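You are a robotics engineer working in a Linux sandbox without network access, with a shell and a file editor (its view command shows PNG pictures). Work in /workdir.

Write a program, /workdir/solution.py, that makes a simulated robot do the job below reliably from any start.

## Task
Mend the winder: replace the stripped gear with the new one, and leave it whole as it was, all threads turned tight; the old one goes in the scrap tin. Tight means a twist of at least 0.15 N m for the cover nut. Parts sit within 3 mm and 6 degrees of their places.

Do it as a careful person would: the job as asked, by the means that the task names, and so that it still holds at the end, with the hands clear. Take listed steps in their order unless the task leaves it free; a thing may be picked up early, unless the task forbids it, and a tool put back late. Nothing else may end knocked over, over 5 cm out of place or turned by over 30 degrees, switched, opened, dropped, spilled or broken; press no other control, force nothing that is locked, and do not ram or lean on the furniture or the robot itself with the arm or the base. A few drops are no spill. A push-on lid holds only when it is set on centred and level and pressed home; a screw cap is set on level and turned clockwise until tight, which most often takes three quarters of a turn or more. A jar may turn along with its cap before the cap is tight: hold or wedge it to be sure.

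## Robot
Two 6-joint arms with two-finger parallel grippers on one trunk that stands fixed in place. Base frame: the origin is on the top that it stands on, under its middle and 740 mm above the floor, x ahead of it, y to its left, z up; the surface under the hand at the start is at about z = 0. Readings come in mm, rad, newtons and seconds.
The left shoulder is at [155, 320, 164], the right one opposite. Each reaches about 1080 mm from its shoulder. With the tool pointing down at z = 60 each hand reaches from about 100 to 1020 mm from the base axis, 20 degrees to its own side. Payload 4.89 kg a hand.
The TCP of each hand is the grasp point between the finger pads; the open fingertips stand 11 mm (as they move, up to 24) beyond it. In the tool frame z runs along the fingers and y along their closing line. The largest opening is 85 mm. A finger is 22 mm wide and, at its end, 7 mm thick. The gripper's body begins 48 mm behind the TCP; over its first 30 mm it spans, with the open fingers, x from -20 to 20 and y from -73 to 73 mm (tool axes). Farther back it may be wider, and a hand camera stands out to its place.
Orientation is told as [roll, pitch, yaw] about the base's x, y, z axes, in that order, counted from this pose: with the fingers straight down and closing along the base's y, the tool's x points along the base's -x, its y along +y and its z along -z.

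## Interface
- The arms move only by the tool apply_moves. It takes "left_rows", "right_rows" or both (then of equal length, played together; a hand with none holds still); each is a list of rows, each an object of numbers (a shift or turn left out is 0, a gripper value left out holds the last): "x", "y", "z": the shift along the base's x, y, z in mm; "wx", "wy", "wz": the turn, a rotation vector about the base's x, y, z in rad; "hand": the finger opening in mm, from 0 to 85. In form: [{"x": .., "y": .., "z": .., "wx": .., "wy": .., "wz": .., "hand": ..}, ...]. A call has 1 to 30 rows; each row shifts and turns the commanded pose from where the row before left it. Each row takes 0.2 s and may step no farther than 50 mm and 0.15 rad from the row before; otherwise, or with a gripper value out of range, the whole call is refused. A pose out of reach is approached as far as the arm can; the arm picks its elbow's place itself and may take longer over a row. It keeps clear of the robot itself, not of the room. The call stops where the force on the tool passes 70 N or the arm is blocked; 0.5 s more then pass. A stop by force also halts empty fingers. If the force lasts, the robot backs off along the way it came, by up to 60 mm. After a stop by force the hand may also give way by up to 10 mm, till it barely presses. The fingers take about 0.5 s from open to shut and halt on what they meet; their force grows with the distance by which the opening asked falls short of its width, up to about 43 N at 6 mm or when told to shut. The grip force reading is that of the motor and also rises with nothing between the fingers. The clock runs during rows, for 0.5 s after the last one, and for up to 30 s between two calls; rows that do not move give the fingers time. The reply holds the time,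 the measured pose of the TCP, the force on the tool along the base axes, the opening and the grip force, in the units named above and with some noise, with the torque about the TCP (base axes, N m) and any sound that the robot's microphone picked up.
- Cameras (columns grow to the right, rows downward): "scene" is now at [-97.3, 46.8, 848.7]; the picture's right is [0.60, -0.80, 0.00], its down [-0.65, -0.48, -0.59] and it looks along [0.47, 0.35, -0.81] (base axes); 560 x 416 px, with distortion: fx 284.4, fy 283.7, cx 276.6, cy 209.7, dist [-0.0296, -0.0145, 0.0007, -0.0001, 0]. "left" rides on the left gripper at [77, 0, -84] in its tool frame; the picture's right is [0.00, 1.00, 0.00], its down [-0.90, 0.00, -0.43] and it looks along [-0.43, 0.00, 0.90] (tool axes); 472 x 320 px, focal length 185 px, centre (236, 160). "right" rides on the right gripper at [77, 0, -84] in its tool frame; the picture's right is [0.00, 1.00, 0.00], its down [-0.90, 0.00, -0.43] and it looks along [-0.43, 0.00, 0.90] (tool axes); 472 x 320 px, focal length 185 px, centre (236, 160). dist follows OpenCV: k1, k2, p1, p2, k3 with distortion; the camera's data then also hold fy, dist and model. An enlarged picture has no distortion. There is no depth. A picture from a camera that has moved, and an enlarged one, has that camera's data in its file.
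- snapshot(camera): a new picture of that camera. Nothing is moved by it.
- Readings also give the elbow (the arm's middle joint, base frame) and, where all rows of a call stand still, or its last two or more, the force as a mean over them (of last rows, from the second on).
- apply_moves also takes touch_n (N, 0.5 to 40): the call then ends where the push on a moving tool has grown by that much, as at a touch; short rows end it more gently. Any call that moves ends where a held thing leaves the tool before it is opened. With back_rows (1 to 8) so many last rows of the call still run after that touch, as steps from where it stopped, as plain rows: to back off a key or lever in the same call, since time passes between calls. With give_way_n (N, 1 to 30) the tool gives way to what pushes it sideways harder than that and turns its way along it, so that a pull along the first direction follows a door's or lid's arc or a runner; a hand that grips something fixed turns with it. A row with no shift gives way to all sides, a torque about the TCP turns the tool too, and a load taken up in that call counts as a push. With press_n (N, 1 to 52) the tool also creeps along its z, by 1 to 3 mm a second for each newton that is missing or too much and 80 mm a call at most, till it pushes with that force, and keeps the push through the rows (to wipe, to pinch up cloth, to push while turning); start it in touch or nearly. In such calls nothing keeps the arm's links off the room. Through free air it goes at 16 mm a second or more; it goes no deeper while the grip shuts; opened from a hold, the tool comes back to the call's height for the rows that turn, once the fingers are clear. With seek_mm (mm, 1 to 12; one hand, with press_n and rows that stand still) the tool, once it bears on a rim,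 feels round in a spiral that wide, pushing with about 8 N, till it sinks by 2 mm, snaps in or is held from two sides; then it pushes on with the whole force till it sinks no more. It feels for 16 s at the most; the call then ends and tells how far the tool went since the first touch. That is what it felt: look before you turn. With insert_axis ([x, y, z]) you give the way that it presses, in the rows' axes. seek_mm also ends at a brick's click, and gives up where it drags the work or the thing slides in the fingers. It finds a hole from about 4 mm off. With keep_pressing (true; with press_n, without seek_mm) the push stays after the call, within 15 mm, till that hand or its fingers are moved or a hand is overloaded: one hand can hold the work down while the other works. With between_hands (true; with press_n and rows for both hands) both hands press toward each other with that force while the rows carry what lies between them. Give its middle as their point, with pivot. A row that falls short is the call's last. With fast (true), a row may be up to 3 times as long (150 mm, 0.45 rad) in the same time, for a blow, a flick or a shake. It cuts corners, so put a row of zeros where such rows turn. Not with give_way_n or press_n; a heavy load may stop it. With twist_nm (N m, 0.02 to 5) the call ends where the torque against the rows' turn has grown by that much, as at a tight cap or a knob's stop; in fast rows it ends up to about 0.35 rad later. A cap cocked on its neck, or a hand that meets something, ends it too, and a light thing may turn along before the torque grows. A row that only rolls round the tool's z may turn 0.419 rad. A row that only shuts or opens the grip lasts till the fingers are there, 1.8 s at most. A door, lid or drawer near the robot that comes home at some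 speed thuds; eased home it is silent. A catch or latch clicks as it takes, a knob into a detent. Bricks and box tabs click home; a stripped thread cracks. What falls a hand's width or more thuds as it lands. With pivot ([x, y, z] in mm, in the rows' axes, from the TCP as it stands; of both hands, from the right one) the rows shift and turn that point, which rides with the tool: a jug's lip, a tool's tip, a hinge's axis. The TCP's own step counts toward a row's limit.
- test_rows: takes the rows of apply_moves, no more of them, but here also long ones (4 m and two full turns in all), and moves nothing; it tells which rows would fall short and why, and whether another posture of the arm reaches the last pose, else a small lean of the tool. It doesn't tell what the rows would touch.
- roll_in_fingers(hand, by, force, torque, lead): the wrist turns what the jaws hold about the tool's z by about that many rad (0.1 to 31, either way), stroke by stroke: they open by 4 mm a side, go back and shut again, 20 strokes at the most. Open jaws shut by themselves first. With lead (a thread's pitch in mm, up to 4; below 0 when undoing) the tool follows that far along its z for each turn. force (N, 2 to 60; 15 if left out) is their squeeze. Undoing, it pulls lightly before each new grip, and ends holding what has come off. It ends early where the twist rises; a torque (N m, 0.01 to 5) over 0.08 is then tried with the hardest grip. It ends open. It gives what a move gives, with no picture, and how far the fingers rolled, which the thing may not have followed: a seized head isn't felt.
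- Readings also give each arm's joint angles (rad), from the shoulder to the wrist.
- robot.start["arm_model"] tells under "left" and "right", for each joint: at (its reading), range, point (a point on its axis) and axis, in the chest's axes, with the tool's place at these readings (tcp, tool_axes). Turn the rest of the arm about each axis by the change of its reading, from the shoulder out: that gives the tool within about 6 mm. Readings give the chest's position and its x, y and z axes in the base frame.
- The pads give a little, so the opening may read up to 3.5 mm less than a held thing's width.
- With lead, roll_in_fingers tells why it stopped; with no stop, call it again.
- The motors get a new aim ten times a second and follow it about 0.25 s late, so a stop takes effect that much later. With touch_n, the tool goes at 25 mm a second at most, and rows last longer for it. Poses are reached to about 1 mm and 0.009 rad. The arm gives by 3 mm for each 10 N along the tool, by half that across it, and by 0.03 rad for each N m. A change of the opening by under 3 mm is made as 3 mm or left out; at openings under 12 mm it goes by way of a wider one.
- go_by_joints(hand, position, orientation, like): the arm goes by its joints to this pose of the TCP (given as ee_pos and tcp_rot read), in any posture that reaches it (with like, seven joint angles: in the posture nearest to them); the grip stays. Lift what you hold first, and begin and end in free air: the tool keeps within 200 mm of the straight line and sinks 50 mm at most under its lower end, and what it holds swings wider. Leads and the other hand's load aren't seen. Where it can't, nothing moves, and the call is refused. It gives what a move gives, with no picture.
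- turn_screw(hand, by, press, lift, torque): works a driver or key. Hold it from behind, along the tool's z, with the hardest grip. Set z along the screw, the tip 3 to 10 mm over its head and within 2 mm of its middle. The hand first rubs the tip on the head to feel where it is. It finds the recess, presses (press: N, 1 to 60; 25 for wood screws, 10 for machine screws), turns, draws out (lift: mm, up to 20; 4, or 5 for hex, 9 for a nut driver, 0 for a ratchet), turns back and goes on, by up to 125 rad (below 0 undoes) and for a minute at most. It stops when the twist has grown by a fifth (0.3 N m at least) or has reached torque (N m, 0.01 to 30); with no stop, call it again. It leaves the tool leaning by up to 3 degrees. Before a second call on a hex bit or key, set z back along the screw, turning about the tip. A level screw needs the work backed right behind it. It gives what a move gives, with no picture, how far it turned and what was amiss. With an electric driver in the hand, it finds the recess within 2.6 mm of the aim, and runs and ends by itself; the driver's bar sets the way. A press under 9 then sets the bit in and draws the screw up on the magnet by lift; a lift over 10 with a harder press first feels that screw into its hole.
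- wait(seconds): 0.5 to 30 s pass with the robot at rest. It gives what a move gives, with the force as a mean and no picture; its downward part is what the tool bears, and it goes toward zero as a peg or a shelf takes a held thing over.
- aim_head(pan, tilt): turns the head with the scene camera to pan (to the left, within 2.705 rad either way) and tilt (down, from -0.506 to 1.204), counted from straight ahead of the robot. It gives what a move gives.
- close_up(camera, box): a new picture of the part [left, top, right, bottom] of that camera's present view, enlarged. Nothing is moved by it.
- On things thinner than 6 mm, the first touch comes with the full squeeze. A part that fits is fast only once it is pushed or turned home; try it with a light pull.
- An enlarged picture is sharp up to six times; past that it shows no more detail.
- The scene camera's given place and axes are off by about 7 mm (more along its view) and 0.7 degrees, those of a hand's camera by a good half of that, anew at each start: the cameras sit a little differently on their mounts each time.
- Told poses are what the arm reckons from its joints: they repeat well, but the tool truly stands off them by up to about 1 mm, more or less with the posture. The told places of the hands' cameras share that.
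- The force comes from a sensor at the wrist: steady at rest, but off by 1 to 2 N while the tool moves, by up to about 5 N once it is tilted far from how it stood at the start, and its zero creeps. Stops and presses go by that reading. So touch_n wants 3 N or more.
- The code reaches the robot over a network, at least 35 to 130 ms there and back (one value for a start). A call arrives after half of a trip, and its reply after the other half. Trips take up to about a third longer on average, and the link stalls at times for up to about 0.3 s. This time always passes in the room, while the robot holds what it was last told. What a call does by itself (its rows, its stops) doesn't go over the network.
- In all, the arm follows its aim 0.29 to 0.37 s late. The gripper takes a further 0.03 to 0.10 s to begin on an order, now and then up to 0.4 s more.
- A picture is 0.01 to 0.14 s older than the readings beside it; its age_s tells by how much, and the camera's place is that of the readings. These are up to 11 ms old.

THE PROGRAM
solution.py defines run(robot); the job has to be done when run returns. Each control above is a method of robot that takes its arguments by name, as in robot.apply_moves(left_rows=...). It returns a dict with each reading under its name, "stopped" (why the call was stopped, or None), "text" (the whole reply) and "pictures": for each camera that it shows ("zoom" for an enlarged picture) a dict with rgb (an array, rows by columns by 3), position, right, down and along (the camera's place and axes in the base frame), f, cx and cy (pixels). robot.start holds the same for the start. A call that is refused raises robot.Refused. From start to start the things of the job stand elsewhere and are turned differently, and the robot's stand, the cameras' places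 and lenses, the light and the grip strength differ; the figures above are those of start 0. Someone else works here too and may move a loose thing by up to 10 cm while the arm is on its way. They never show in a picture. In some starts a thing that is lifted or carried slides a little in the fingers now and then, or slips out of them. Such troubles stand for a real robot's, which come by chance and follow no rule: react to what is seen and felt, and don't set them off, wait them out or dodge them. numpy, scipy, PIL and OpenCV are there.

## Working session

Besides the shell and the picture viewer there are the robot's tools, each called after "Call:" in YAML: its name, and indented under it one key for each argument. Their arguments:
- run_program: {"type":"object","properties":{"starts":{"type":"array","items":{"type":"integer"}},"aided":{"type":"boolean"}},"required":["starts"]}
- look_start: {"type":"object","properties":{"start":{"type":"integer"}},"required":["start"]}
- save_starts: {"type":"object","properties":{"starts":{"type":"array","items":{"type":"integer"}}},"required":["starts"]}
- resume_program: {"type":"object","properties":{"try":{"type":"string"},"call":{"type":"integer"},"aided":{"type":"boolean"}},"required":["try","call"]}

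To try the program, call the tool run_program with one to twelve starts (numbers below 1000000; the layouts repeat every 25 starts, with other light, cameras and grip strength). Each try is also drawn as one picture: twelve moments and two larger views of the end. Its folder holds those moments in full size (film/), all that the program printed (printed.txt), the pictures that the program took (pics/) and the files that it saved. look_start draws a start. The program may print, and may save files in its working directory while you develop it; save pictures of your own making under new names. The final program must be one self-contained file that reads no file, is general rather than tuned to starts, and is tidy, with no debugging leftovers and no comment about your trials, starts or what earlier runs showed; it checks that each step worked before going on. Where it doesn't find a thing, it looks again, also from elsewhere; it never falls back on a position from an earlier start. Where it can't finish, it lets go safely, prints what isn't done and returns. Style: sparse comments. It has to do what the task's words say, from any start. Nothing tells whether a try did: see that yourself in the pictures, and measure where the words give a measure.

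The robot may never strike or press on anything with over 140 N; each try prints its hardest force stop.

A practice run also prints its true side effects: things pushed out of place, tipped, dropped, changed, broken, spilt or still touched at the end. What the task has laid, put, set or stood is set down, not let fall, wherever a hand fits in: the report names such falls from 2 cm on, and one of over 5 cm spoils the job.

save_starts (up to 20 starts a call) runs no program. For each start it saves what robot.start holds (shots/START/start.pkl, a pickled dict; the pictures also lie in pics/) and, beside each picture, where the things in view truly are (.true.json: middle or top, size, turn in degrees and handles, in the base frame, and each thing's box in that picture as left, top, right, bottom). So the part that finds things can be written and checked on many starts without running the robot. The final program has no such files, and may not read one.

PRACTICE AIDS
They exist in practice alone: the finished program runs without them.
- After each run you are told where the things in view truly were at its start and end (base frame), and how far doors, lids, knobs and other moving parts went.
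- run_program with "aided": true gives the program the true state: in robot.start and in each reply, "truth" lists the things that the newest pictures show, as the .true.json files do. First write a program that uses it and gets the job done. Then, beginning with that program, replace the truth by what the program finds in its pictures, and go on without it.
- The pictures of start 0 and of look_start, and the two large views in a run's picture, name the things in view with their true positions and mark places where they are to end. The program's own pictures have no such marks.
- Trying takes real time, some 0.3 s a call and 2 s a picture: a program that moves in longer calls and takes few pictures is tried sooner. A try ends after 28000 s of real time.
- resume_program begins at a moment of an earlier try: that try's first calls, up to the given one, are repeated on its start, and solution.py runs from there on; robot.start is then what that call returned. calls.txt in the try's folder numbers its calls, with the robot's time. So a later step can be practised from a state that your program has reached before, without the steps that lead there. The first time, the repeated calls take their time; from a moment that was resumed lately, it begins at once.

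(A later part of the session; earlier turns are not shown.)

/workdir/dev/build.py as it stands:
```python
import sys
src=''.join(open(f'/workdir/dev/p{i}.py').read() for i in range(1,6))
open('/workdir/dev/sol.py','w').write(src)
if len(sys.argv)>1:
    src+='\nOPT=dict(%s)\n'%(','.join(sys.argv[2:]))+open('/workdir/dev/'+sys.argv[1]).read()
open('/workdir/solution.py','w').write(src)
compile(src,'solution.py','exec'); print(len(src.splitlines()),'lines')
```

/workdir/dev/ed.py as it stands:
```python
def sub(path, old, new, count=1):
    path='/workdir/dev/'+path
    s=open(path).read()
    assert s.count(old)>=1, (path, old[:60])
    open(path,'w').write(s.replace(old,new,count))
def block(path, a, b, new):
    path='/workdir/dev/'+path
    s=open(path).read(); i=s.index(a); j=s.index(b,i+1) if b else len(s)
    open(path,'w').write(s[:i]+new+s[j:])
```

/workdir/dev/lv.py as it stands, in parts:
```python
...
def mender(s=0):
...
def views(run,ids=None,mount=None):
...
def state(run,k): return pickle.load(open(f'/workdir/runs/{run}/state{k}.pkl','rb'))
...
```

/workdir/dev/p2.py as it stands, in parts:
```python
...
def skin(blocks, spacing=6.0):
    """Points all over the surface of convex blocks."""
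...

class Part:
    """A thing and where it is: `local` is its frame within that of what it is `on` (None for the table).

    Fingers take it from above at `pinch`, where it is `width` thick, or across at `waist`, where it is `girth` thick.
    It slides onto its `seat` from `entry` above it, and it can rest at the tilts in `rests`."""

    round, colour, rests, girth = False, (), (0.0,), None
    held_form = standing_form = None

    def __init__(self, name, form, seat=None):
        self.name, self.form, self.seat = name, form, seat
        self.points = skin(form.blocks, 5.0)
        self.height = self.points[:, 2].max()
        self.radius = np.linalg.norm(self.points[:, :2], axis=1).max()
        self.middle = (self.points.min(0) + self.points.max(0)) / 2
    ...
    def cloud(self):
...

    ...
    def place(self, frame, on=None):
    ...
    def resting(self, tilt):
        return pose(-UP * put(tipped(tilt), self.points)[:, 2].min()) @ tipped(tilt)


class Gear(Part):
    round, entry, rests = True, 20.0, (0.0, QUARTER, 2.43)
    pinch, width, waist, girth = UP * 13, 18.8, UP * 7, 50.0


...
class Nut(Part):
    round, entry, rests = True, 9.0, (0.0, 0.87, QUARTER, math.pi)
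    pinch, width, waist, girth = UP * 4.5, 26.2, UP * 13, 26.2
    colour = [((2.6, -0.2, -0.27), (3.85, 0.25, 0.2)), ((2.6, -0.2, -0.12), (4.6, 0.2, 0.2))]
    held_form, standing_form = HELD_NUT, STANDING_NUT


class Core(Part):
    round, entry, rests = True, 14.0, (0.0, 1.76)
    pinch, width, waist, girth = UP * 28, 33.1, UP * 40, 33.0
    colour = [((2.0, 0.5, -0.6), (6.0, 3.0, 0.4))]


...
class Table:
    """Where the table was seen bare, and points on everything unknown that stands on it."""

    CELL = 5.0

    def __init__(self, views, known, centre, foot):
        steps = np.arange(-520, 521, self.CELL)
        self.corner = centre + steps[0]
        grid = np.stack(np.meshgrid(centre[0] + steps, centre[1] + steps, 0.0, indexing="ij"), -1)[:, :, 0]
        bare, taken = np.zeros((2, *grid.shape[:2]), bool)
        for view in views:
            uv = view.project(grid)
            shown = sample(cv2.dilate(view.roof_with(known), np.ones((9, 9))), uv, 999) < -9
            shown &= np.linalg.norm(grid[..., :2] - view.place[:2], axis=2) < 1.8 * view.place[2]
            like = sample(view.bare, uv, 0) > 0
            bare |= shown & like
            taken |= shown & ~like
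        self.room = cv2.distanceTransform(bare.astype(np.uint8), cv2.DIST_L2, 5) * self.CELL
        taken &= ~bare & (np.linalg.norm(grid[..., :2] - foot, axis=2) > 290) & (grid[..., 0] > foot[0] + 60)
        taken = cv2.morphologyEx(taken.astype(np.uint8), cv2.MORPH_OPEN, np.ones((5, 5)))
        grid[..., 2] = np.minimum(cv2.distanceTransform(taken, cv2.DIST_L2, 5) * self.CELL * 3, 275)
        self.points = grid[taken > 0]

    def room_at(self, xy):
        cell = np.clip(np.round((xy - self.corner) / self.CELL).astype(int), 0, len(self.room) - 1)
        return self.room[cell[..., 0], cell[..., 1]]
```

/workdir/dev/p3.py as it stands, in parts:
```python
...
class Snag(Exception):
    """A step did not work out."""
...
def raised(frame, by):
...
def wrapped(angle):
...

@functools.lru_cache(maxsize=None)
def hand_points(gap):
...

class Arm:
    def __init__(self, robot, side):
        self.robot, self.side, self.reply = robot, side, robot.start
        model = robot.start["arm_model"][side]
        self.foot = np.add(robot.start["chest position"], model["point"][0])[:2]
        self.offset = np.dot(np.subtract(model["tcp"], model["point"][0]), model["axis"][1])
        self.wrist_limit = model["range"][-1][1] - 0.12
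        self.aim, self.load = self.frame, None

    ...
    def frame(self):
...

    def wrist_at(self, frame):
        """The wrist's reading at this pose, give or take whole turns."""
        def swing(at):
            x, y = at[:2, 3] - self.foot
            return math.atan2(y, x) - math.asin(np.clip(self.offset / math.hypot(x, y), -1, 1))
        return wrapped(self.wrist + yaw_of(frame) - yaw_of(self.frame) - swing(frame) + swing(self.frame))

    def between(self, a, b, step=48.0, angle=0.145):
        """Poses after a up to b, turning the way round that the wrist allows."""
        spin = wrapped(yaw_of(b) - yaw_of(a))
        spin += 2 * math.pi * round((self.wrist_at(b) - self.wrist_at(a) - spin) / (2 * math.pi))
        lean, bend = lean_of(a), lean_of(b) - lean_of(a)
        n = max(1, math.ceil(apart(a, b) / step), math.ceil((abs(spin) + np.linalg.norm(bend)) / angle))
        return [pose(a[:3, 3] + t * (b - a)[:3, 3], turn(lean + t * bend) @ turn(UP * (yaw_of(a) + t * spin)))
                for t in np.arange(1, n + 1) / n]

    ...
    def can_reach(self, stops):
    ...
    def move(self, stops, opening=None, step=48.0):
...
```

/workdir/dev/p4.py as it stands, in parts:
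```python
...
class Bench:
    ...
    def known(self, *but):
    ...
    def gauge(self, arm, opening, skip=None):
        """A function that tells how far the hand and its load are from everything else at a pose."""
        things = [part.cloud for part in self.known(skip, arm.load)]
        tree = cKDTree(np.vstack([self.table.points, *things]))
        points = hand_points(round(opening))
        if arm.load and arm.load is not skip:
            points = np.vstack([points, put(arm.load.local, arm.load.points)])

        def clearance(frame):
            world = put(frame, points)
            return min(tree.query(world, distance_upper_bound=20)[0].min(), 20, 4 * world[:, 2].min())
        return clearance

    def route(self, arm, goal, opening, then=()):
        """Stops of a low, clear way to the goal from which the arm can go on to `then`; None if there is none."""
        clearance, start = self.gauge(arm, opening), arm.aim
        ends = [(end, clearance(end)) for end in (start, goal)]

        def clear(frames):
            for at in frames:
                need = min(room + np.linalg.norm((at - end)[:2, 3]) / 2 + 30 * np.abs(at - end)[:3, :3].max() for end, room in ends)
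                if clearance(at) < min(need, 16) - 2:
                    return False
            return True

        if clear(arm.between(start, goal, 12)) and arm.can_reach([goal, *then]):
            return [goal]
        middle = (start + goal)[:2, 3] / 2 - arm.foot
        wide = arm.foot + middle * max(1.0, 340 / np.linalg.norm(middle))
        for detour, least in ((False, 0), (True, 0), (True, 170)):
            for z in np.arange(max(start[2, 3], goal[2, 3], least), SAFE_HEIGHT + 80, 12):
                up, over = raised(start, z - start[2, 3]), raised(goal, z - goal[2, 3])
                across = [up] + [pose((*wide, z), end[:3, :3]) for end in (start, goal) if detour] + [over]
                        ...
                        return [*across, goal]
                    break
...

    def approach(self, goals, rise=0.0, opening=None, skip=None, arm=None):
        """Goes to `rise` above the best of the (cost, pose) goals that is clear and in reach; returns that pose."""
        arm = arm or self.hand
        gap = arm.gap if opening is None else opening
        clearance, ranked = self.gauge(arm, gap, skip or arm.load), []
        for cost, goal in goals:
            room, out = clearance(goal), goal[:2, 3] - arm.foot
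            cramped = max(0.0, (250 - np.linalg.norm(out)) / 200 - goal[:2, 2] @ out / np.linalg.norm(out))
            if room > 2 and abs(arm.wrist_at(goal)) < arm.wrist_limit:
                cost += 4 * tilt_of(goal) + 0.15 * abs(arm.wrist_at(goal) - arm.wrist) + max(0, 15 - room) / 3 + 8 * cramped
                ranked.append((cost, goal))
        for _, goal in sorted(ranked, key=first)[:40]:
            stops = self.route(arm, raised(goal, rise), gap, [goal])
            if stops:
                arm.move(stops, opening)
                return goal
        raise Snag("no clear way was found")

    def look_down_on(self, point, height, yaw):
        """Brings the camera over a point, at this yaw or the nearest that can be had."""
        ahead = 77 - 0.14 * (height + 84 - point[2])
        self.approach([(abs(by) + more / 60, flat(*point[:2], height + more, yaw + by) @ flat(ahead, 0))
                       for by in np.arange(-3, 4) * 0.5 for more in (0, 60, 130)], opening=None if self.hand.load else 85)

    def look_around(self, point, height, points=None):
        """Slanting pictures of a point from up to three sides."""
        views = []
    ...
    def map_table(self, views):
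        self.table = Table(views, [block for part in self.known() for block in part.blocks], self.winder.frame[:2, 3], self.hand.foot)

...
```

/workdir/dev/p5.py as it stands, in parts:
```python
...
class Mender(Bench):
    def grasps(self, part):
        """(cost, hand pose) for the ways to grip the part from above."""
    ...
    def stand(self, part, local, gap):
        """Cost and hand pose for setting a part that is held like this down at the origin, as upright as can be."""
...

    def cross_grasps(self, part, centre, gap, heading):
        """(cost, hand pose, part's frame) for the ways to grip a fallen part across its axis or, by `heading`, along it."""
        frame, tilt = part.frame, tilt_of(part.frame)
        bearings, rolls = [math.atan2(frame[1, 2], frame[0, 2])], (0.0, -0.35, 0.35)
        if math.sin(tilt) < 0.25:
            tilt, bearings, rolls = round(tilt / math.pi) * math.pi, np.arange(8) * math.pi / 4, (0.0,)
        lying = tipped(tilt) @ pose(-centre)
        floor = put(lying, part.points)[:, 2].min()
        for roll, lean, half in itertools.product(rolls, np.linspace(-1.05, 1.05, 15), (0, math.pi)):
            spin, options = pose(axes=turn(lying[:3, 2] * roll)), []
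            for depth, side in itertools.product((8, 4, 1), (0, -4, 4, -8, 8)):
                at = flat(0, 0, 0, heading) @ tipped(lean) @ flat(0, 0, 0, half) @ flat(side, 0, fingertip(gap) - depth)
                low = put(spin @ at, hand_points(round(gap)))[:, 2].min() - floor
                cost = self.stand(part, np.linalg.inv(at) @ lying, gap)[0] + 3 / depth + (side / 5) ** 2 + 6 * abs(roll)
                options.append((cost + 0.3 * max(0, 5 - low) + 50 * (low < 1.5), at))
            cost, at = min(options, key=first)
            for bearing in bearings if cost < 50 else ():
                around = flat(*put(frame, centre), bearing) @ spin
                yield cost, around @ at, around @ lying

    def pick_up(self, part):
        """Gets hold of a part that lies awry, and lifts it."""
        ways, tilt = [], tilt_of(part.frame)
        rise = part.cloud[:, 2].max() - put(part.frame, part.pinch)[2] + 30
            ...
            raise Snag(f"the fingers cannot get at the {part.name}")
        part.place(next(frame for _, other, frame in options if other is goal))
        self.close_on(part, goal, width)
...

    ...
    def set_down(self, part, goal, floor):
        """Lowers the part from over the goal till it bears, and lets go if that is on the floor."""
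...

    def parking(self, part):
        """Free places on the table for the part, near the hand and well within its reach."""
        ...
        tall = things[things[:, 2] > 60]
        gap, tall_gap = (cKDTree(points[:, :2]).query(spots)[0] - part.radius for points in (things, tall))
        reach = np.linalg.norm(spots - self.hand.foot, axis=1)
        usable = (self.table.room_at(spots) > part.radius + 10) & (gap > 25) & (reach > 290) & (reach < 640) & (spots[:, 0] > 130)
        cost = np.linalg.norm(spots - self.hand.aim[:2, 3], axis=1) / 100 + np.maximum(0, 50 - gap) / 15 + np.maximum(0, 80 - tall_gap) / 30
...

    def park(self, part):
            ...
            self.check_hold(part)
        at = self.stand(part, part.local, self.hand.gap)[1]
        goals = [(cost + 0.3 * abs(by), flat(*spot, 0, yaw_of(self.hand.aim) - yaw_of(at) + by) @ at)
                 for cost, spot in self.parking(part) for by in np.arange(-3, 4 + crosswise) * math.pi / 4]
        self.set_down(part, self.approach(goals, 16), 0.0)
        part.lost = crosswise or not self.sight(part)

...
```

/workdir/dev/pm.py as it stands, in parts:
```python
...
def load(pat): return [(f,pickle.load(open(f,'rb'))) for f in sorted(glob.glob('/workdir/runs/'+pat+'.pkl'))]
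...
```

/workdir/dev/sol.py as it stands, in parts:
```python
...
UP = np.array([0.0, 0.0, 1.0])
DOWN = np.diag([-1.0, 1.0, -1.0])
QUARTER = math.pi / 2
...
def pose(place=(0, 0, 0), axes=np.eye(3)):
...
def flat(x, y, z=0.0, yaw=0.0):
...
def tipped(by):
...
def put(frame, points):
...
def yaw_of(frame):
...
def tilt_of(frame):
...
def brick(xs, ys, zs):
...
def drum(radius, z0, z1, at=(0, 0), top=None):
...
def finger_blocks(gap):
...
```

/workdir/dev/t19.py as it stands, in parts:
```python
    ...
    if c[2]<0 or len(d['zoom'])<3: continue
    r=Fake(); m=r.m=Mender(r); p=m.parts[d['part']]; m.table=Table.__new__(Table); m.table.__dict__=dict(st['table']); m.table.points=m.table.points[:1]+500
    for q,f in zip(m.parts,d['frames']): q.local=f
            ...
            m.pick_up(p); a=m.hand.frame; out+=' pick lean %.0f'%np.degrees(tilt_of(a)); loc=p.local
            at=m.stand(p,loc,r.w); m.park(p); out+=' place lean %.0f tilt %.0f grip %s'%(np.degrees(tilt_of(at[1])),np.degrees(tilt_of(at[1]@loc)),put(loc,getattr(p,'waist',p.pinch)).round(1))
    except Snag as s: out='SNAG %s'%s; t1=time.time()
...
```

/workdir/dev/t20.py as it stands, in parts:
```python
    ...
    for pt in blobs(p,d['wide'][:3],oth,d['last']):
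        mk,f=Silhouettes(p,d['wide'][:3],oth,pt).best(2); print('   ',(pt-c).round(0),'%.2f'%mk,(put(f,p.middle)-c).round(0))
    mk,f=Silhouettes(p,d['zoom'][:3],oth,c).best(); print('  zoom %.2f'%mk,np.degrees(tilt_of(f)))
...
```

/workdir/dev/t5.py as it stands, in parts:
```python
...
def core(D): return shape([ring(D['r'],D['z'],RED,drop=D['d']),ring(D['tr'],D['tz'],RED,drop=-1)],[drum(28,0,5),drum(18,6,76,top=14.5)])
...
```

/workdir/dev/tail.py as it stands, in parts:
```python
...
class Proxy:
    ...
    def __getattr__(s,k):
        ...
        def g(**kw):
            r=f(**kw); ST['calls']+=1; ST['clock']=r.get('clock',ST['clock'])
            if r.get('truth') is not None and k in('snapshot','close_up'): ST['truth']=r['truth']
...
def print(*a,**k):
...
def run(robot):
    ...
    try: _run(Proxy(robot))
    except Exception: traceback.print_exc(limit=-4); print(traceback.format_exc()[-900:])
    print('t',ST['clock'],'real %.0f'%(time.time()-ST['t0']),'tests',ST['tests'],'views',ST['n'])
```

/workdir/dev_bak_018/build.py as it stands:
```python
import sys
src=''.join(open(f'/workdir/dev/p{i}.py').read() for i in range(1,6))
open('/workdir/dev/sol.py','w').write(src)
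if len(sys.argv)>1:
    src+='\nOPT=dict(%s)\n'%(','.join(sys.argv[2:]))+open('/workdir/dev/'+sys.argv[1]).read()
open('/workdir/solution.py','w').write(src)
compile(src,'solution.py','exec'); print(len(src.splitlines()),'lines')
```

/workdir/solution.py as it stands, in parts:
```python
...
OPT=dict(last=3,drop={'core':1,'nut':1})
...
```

View /workdir/pics/a.png

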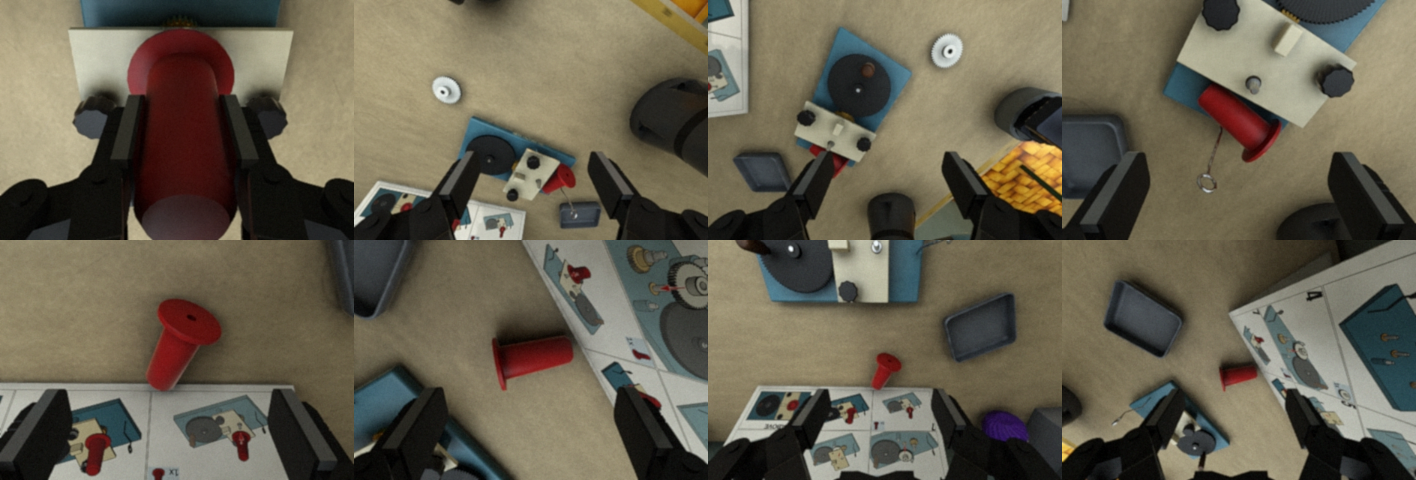

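```bash
cd /workdir/dev && python3 - <<'EOF'
from ed import *
block('p3.py','@functools.lru_cache','class Arm:','''WRIST_RADIUS = 48.0
HAND_BODY = [drum(42, -150, -75), drum(50, -290, -150), brick((30, 98), (-23, 23), (-125, -74))]


@functools.lru_cache(maxsize=None)
def hand_points(gap):
    return np.vstack([skin(finger_blocks(gap), 7.0), skin(HAND_BODY, 13.0)]) @ DOWN


@functools.lru_cache(maxsize=None)
def hand_faces(gap):
    return [np.unique(ConvexHull(block @ DOWN).equations.round(4), axis=0) for block in finger_blocks(gap) + HAND_BODY]


def outside_hand(points, gap):
    """How far at least the points (in the hand's frame) lie outside the hand; below 0 if one is within."""
    return min((points @ faces[:, :3].T + faces[:, 3]).max(1).min(initial=99) for faces in hand_faces(gap))


''')
block('p3.py','    def wrist_at(','    def between(','''    def wrist_axes(self, frame):
        """The top of the wrist at this pose, and the directions of its two links."""
        top = put(frame, UP * 242)
        x, y = top[:2] - self.foot
        swing = math.atan2(y, x) - math.asin(np.clip(self.offset / math.hypot(x, y), -1, 1))
        across = np.array([-math.sin(swing), math.cos(swing), 0.0])
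        inward = np.cross(frame[:3, 2], across)
        return top, inward / np.linalg.norm(inward), -np.sign(self.offset) * across

    def wrist_line(self, frame):
        top, inward, across = self.wrist_axes(frame)
        return top + np.outer((25, 50, 75, 100, 100, 100, 100, 100), inward) + np.outer((0, 0, 0, -10, 30, 65, 100, 135), across)

    def wrist_at(self, frame):
        """The wrist's reading at this pose, give or take whole turns."""
        def angle(at):
            x, y, _ = self.wrist_axes(at)[1] @ at[:3, :3]
            return math.atan2(y, -x)
        return wrapped(self.wrist + angle(frame) - angle(self.frame))

''')
block('p2.py','''        taken &= ~bare''',None,'''        unseen = ~bare & ~taken
        taken &= ~bare & (np.linalg.norm(grid[..., :2] - foot, axis=2) > 290) & (grid[..., 0] > foot[0] + 60)
        taken = cv2.morphologyEx(taken.astype(np.uint8), cv2.MORPH_OPEN, np.ones((5, 5)))
        behind = cv2.dilate(taken, np.ones((41, 1)), anchor=(0, 40)) & unseen
        self.height = np.minimum(cv2.distanceTransform(taken | behind, cv2.DIST_L2, 5) * self.CELL * 3, 275)
        self.points = np.dstack([grid[..., :2], self.height])[self.height > 0]

    def at(self, chart, xy):
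        cell = np.clip(np.round((xy - self.corner) / self.CELL).astype(int), 0, len(chart) - 1)
        return chart[cell[..., 0], cell[..., 1]]
''')
sub('p2.py','"""Where the table was seen bare, and points on everything unknown that stands on it."""','"""Charts of the bare `room` on the table and of the `height` that unknown things on it may have."""')
sub('p5.py','self.table.room_at(spots)','self.table.at(self.table.room, spots)')
block('p4.py','''        things = [part.cloud for''','''        return clearance''','''        things = np.vstack([self.table.points, *(part.cloud for part in self.known(skip, arm.load))])
        tree, points = cKDTree(things), hand_points(round(opening))
        if arm.load and arm.load is not skip:
            points = np.vstack([points, put(arm.load.local, arm.load.points)])

        def clearance(frame):
            world, wrist = put(frame, points), arm.wrist_line(frame)
            distance, nearest = tree.query(world, distance_upper_bound=20)
            close = put(np.linalg.inv(frame), things[np.unique(nearest[distance < 20])])
            above = world[:, 2] - self.table.at(self.table.height, world[:, :2])
            return min(20, distance.min(), 1.5 * outside_hand(close, round(opening)), 4 * above.min(),
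                       min(tree.query(wrist, distance_upper_bound=70)[0].min(), wrist[:, 2].min()) - WRIST_RADIUS)
''')
block('p4.py','    def approach(','    def look_down_on(','''    def approach(self, goals, rise=0.0, opening=None, skip=None, arm=None):
        """Goes to `rise` above the best of the goals that is clear and in reach; returns that pose.

        A goal is a cost, a pose and maybe a later pose that has to be possible too."""
        arm = arm or self.hand
        gap = arm.gap if opening is None else opening
        clearance, ranked = self.gauge(arm, gap, skip or arm.load), []
        for cost, *poses in goals:
            for at in poses:
                room, out = clearance(at), at[:2, 3] - arm.foot
                if room < 2 or abs(arm.wrist_at(at)) > arm.wrist_limit:
                    break
                cramped = max(0.0, (250 - np.linalg.norm(out)) / 200 - at[:2, 2] @ out / np.linalg.norm(out))
                cost += 4 * tilt_of(at) + 0.15 * abs(arm.wrist_at(at) - arm.wrist) + max(0, 15 - room) / 3 + 8 * cramped
            else:
                ranked.append((cost, poses))
        options = (poses for _, poses in sorted(ranked, key=first)
                   if all(clearance(raised(poses[0], z)) > 2 for z in np.arange(rise, 0, -8)))
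        for poses in itertools.islice(options, 40):
            stops = self.route(arm, raised(poses[0], rise), gap, poses)
            if stops:
                arm.move(stops, opening)
                return poses[0]
        raise Snag("no clear way was found")

''')
# grips
sub('p2.py','''    Fingers take it from above at `pinch`, where it is `width` thick, or across at `waist`, where it is `girth` thick.
''','''    Fingers take it from above at `pinch`, where it is `width` thick, or, when it has fallen over, by one of its `waists`.
''')
sub('p2.py','round, colour, rests, girth = False, (), (0.0,), None','round, colour, rests, waists = False, (), (0.0,), ()')
sub('p2.py','    pinch, width, waist, girth = UP * 13, 18.8, UP * 7, 50.0','    pinch, width, waists = UP * 13, 18.8, (Waist(7, 50, 0), Waist(11, 22, QUARTER))')
sub('p2.py','    pinch, width, waist, girth = UP * 4.5, 26.2, UP * 13, 26.2','    pinch, width, waists = UP * 4.5, 26.2, (Waist(13, 26.2, 0), Waist(10, 20, QUARTER))')
sub('p2.py','    pinch, width, waist, girth = UP * 28, 33.1, UP * 40, 33.0','    pinch, width, waists = UP * 28, 33.1, (Waist(40, 32.4, 0), Waist(64, 30, 0), Waist(39, 78, QUARTER))')
sub('p2.py','class Part:','''# A grip on a fallen part: how far up its axis, the fingers' gap, and 0 to close across the axis or QUARTER along it
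Waist = namedtuple("Waist", "level gap heading")


class Part:''')
sub('p2.py','''        return pose(-UP * put(tipped(tilt), self.points)[:, 2].min()) @ tipped(tilt)''','''        lying = tipped(tilt) @ pose(-UP * self.middle)
        return pose(-UP * put(lying, self.points)[:, 2].min()) @ lying''')
block('p5.py','    def cross_grasps(','        for roll, lean','''    def cross_grasps(self, part, frame, waist):
        """(cost, hand pose, part's frame) for the ways to grip a fallen part so that it can be turned upward."""
        (level, gap, heading), tilt = waist, tilt_of(frame)
        bearings, rolls = [math.atan2(frame[1, 2], frame[0, 2])], (0.0, -0.35, 0.35)
        if math.sin(tilt) < 0.25:
            tilt, bearings, rolls = round(tilt / math.pi) * math.pi, np.arange(8) * math.pi / 4, (0.0,)
        lying = tipped(tilt) @ pose(-UP * level)
        floor = put(lying, part.points)[:, 2].min()
''')
sub('p5.py','around = flat(*put(frame, centre), bearing) @ spin','around = flat(*put(frame, UP * level), bearing) @ spin')
block('p5.py','''        ways, tilt = [], tilt_of(part.frame)''','''        part.place(next(''','''        frame, tilt = part.frame, tilt_of(part.frame)
        rise = part.cloud[:, 2].max() - put(frame, part.pinch)[2] + 30
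        ways = [(part.width, [(*grasp, frame) for grasp in self.grasps(part)])] * (tilt < 0.6 or not part.waists)
        ways += [(waist.gap, list(self.cross_grasps(part, frame, waist)))
                 for waist in part.waists if not waist.heading or abs(tilt - QUARTER) < 0.4]
        for (width, options), spare in itertools.product(ways, (20, 10)):
            goals = [(cost + self.dice.random() / 2, goal) for cost, goal, _ in options]
            with contextlib.suppress(Snag):
                goal = self.approach(goals, rise, min(85.0, width + spare), part)
                break
        else:
            raise Snag(f"the fingers cannot get at the {part.name}")
''')
sub('p5.py','part.place(next(frame for _, other, frame in options if other is goal))','part.place(next(lying for _, other, lying in options if other is goal))')
sub('p5.py','    def parking(self, part):','    def parking(self, part, radius):')
sub('p5.py','query(spots)[0] - part.radius for','query(spots)[0] - radius for')
sub('p5.py','spots) > part.radius + 10)','spots) > radius + 10)')
block('p5.py','''        at = self.stand(part, part.local, self.hand.gap)[1]''','''        self.set_down(part, self.approach(goals, 16)''','''        poses, radius = [self.stand(part, part.local, self.hand.gap)[1]], part.radius
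        lying = poses[0] @ part.local
        if tilt_of(lying) > 0.1:
            regrips = self.cross_grasps(part, lying, part.waists[0])
            poses, radius = poses + [min(regrips, key=lambda grasp: grasp[0] + 4 * tilt_of(grasp[1]))[1]], part.span
        yaw = yaw_of(self.hand.aim) - yaw_of(poses[0])
        goals = [(cost + 0.3 * abs(by), *(flat(*spot, 0, yaw + by) @ at for at in poses))
                 for cost, spot in self.parking(part, radius) for by in np.arange(-3, 4 + crosswise) * math.pi / 4]
''')
sub('p4.py','''    def route(self, arm, goal, opening, then=()):''','''    def route(self, arm, goal, opening, then):''')
sub('p4.py','arm.can_reach([goal, *then])','arm.can_reach([goal, *then])')
sub('p4.py','''        self.table = Table(views''','''        self.table = Table(views''')
EOF
cd ..; python3 dev/build.py; cd dev; cat > t21.py <<'EOF'
from lv import *
import glob
ims=[]
for run in ('018_start68','018_start58','018_start61','016_start44','016_start27','016_start46'):
    m=mender(); st=state(run,1); m.mount[:]=st['mount']
    for p,(on,l,lost) in zip(m.parts,st['parts']): p.on=None if on is None else m.parts[on]; p.local=l
    vs=[v for v in views(run,range(1,9),st['mount']) if v.f[0]<190][1:]
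    m.map_table(vs); t=m.table
    im=np.dstack([np.clip(t.room*4,0,120),np.clip(t.height*.9,0,255),np.clip(t.height*.9,0,255)]).astype(np.uint8)
    old=st['table']['points']; c=np.round((old[:,:2]-t.corner)/5).astype(int); im[c[:,0],c[:,1],0]=200
    for p in m.known():
        c=np.round((p.cloud[:,:2]-t.corner)/5).astype(int); im[c[:,0],c[:,1]]=(0,0,255)
    ims.append(cv2.resize(im[::-1,::-1],None,fx=2,fy=2,interpolation=0)); print(len(vs),len(t.points))
    g=m.gauge(m.hand,53); t0=time.time()
    for k in range(50): r=g(m.core.frame@flat(0,0,52+k,-1.57))
    print(r,(time.time()-t0)/50)
cv2.imwrite('/workdir/pics/a.png',np.vstack([np.hstack(ims[:3]),np.hstack(ims[3:])]))
a=m.hand; print(a.wrist,a.wrist_at(a.frame@flat(0,0,0,.3)),a.wrist_line(a.frame)[[3,-1]]); a=m.helper; print(a.offset,a.wrist,a.wrist_at(a.frame@flat(0,0,0,.3)),a.wrist_line(a.frame)[[3,-1]],m.robot.start['arm_model']['right']['point'][4:6])
EOF
python3 t21.py
```

```text
1587 lines
4 6091
14.913295760659825 0.0017566680908203125
4 8949
14.91329576065976 0.002075247764587402
4 8046
14.913295760659842 0.001623697280883789
4 7815
14.913295760659835 0.001837477684020996
4 8499
14.913295760659798 0.0022077178955078125
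4 8042
14.913295760659768 0.002506523132324219
-0.756 -0.45599999999999996 [[371.07 515.66 612.9 ]
 [271.5  621.08 612.9 ]]
133.95160000000004 0.635 0.9350000000000005 [[ 385.67   -1.19  532.1 ]
 [ 471.71 -117.9   532.1 ]] [[466.9, -111.5, 368.2], [391.5, -9.2, 368.2]]
```

View /workdir/pics/a.png

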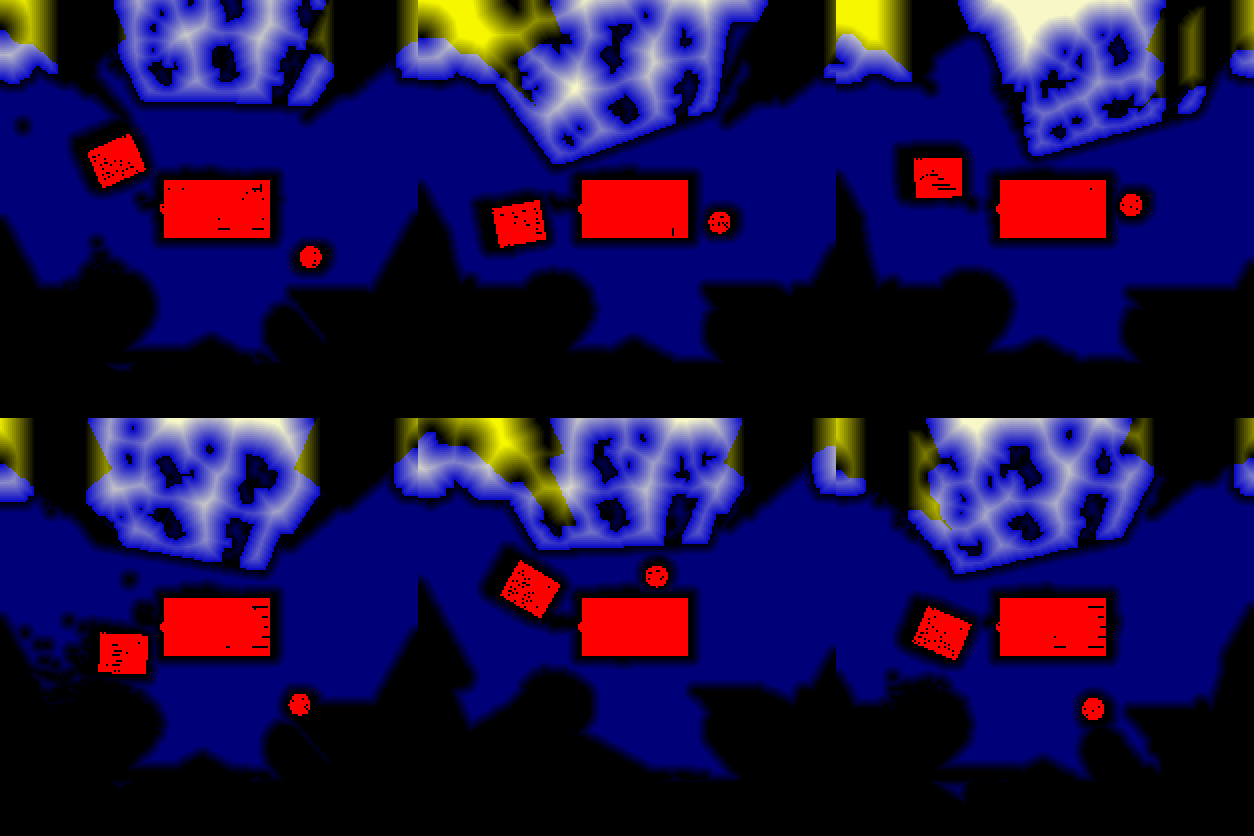

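```bash
cd /workdir/dev && python3 - <<'EOF'
from ed import *
block('p2.py','''        self.room = cv2.distanceTransform(bare''','''        self.points = np.dstack''','''        unseen = ~bare & ~taken
        taken &= ~bare & (np.linalg.norm(grid[..., :2] - foot, axis=2) > 290) & (grid[..., 0] > foot[0] + 60)
        taken = cv2.morphologyEx(taken.astype(np.uint8), cv2.MORPH_OPEN, np.ones((5, 5)))
        taken |= cv2.dilate(taken, np.ones((41, 1)), anchor=(0, 40)) & unseen
        taken = cv2.morphologyEx(taken, cv2.MORPH_CLOSE, cv2.getStructuringElement(cv2.MORPH_ELLIPSE, (25, 25)))
        self.room = cv2.distanceTransform(np.uint8(bare & (taken == 0)), cv2.DIST_L2, 5) * self.CELL
        self.height = np.minimum(cv2.distanceTransform(taken, cv2.DIST_L2, 5) * self.CELL * 2.5, 275)
''')
EOF
cd ..; python3 dev/build.py; cd dev; python3 - <<'EOF'
from lv import *
import glob
ims=[]
runs=sorted(g.split('/')[-1] for g in glob.glob('/workdir/runs/01[68]_*'))
for run in runs:
    m=mender(); st=state(run,1); m.mount[:]=st['mount']
    for p,(on,l,lost) in zip(m.parts,st['parts']): p.on=None if on is None else m.parts[on]; p.local=l
    vs=[v for v in views(run,range(1,9),st['mount']) if v.f[0]<190][1:]
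    m.map_table(vs); t=m.table
    im=np.dstack([np.clip(t.room*4,0,120),np.clip(t.height*.9+40*(t.height>0),0,255),np.clip(t.height*.9+40*(t.height>0),0,255)]).astype(np.uint8)
    for p in m.known():
        c=np.round((p.cloud[:,:2]-t.corner)/5).astype(int); im[c[:,0],c[:,1]]=(0,0,255)
    ims.append(im[::-1,::-1])
cv2.imwrite('/workdir/pics/a.png',np.vstack([np.hstack(ims[k:k+6]) for k in range(0,24,6)]))
EOF
```

```text
1588 lines
```

View /workdir/pics/a.png

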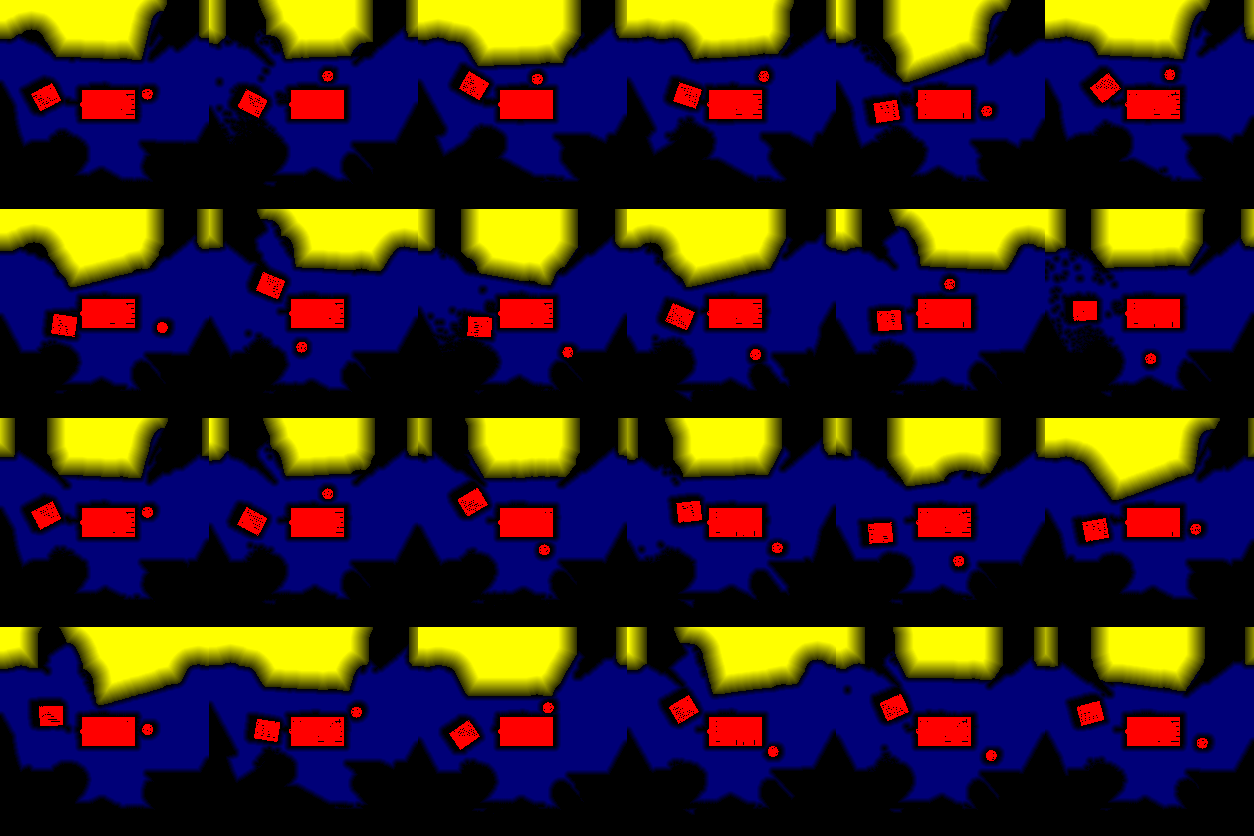

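```bash
cd /workdir/dev && python3 - <<'EOF'
from ed import *
sub('t19.py',"m.table.points=m.table.points[:1]+500","m.table.points=m.table.points[:1]+500; m.table.height=np.zeros_like(m.table.room)")
sub('t19.py',"getattr(p,'waist',p.pinch)","p.middle")
sub('tail.py',"            r=f(**kw);","            if ST['clock']>OPT.get('cap',9999) or ST['tests']>1500: raise RuntimeError('cap')\n            r=f(**kw);")
sub('tail.py',"traceback.print_exc(limit=-4); print(traceback.format_exc()[-900:])","print(traceback.format_exc()[-400:] if 'cap' not in traceback.format_exc()[-9:] else 'cap')")
EOF
(timeout 280 python3 t19.py "(6,)" > /tmp/a.txt 2>&1 &) ; timeout 280 python3 t19.py "(4,7)" 2>&1 | tail -18; cat /tmp/a.txt | tail -8; cd ..; python3 dev/build.py tail.py cap=1400 chance=0.45 "drop={'core':1,'nut':1,'cover':1,'new gear':1,'stripped gear':1}"
```

```text
50:7 err [ 0.3 -1.1 -0.8] t127/127 awry 1 pick lean 17 place lean 9 tilt 101 grip [ -1.9  -0.  -14.6] 3s 2s
51:4 err [ 0.2  0.2 -0.6] t21/21 awry 1 pick lean 5 place lean 26 tilt 0 grip [ 26.3  -0.  -14.2] 6s 0s
51:7 err [0.3 0.5 0.2] t1/0 awry 1 pick lean 8 place lean 9 tilt 0 grip [  2.7   0.  -14.3] 3s 1s
53:7 err [ 1.  -0.4  0.2] t101/100 awry 1 pick lean 43 place lean 58 tilt 0 grip [ -1.7  -0.  -16.3] 5s 2s
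55:4 err [ 0.5 -0.9  0.1] t24/24 awry 1 pick lean 2 place lean 26 tilt 0 grip [ 26.3  -0.  -14.2] 9s 1s
55:7 err [ 1.8 -0.1  0.2] t101/100 awry 1 pick lean 43 place lean 58 tilt 0 grip [ -1.7  -0.  -16.3] 2s 2s
56:7 err [0.1 0.9 0.2] t101/101 awry 1 pick lean 43 place lean 58 tilt 0 grip [ -1.7   0.  -16.3] 2s 2s
58:7 err [ 0.3 -1.5 -1.1] t101/101 awry 1 pick lean 43 place lean 58 tilt 0 grip [ -1.7   0.  -16.3] 4s 2s
61:4 err [ 0.1 -0.1 -0.7] t23/23 awry 1 pick lean 2 place lean 26 tilt 0 grip [ 26.3   0.  -14.2] 6s 0s
61:7 err [-0.7  0.7  0.2] t101/100 awry 1 pick lean 43 place lean 58 tilt 0 grip [ -1.7   0.  -16.3] 3s 2s
65:7 err [-0.1 -1.   0.2] t101/101 awry 1 pick lean 52 place lean 49 tilt 0 grip [ -1.5  -0.  -16.6] 2s 1s
66:4 err [ 0.3  0.6 -0.5] t21/21 awry 1 pick lean 4 place lean 26 tilt 0 grip [ 26.3  -0.  -14.2] 4s 0s
66:7 err [ 0.7 -0.5 -0.6] t23/23 awry 1 pick lean 21 place lean 17 tilt 0 grip [ -1.7  -0.  -15.6] 5s 2s
68:4 err [1.3 1.2 0.5] t27/26 awry 1 pick lean 1 place lean 26 tilt 0 grip [ 26.3   0.  -14.2] 7s 1s
68:7 err [-1.1  0.2  0. ] t0/0 awry 0 3s 0s
70:7 err [-0.1  0.5  0.1] t125/126 awry 1 pick lean 19 place lean 16 tilt 101 grip [  1.8   0.  -14.4] 4s 2s
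50:6 SNAG the nut was not found 47s 0s
51:6 err [ 0.3 -1.   0.5] t90/90 awry 1 pick lean 34 place lean 56 tilt 0 grip [  2.5  -0.  -21.5] 9s 2s
53:6 err [0.6 0.7 0.5] t0/1 awry 1 pick lean 0 place lean 0 tilt 0 grip [  0.   -0.  -18.3] 9s 1s
55:6 err [ 0.8 -0.4  0. ] t180/180 awry 1 pick lean 60 place lean 30 tilt 90 grip [  5.4   0.  -21.3] 10s 2s
61:6 err [-0.8 -0.3  0.5] t90/90 awry 1 pick lean 17 place lean 57 tilt 50 grip [  2.9   0.  -18.9] 9s 2s
1689 lines
```

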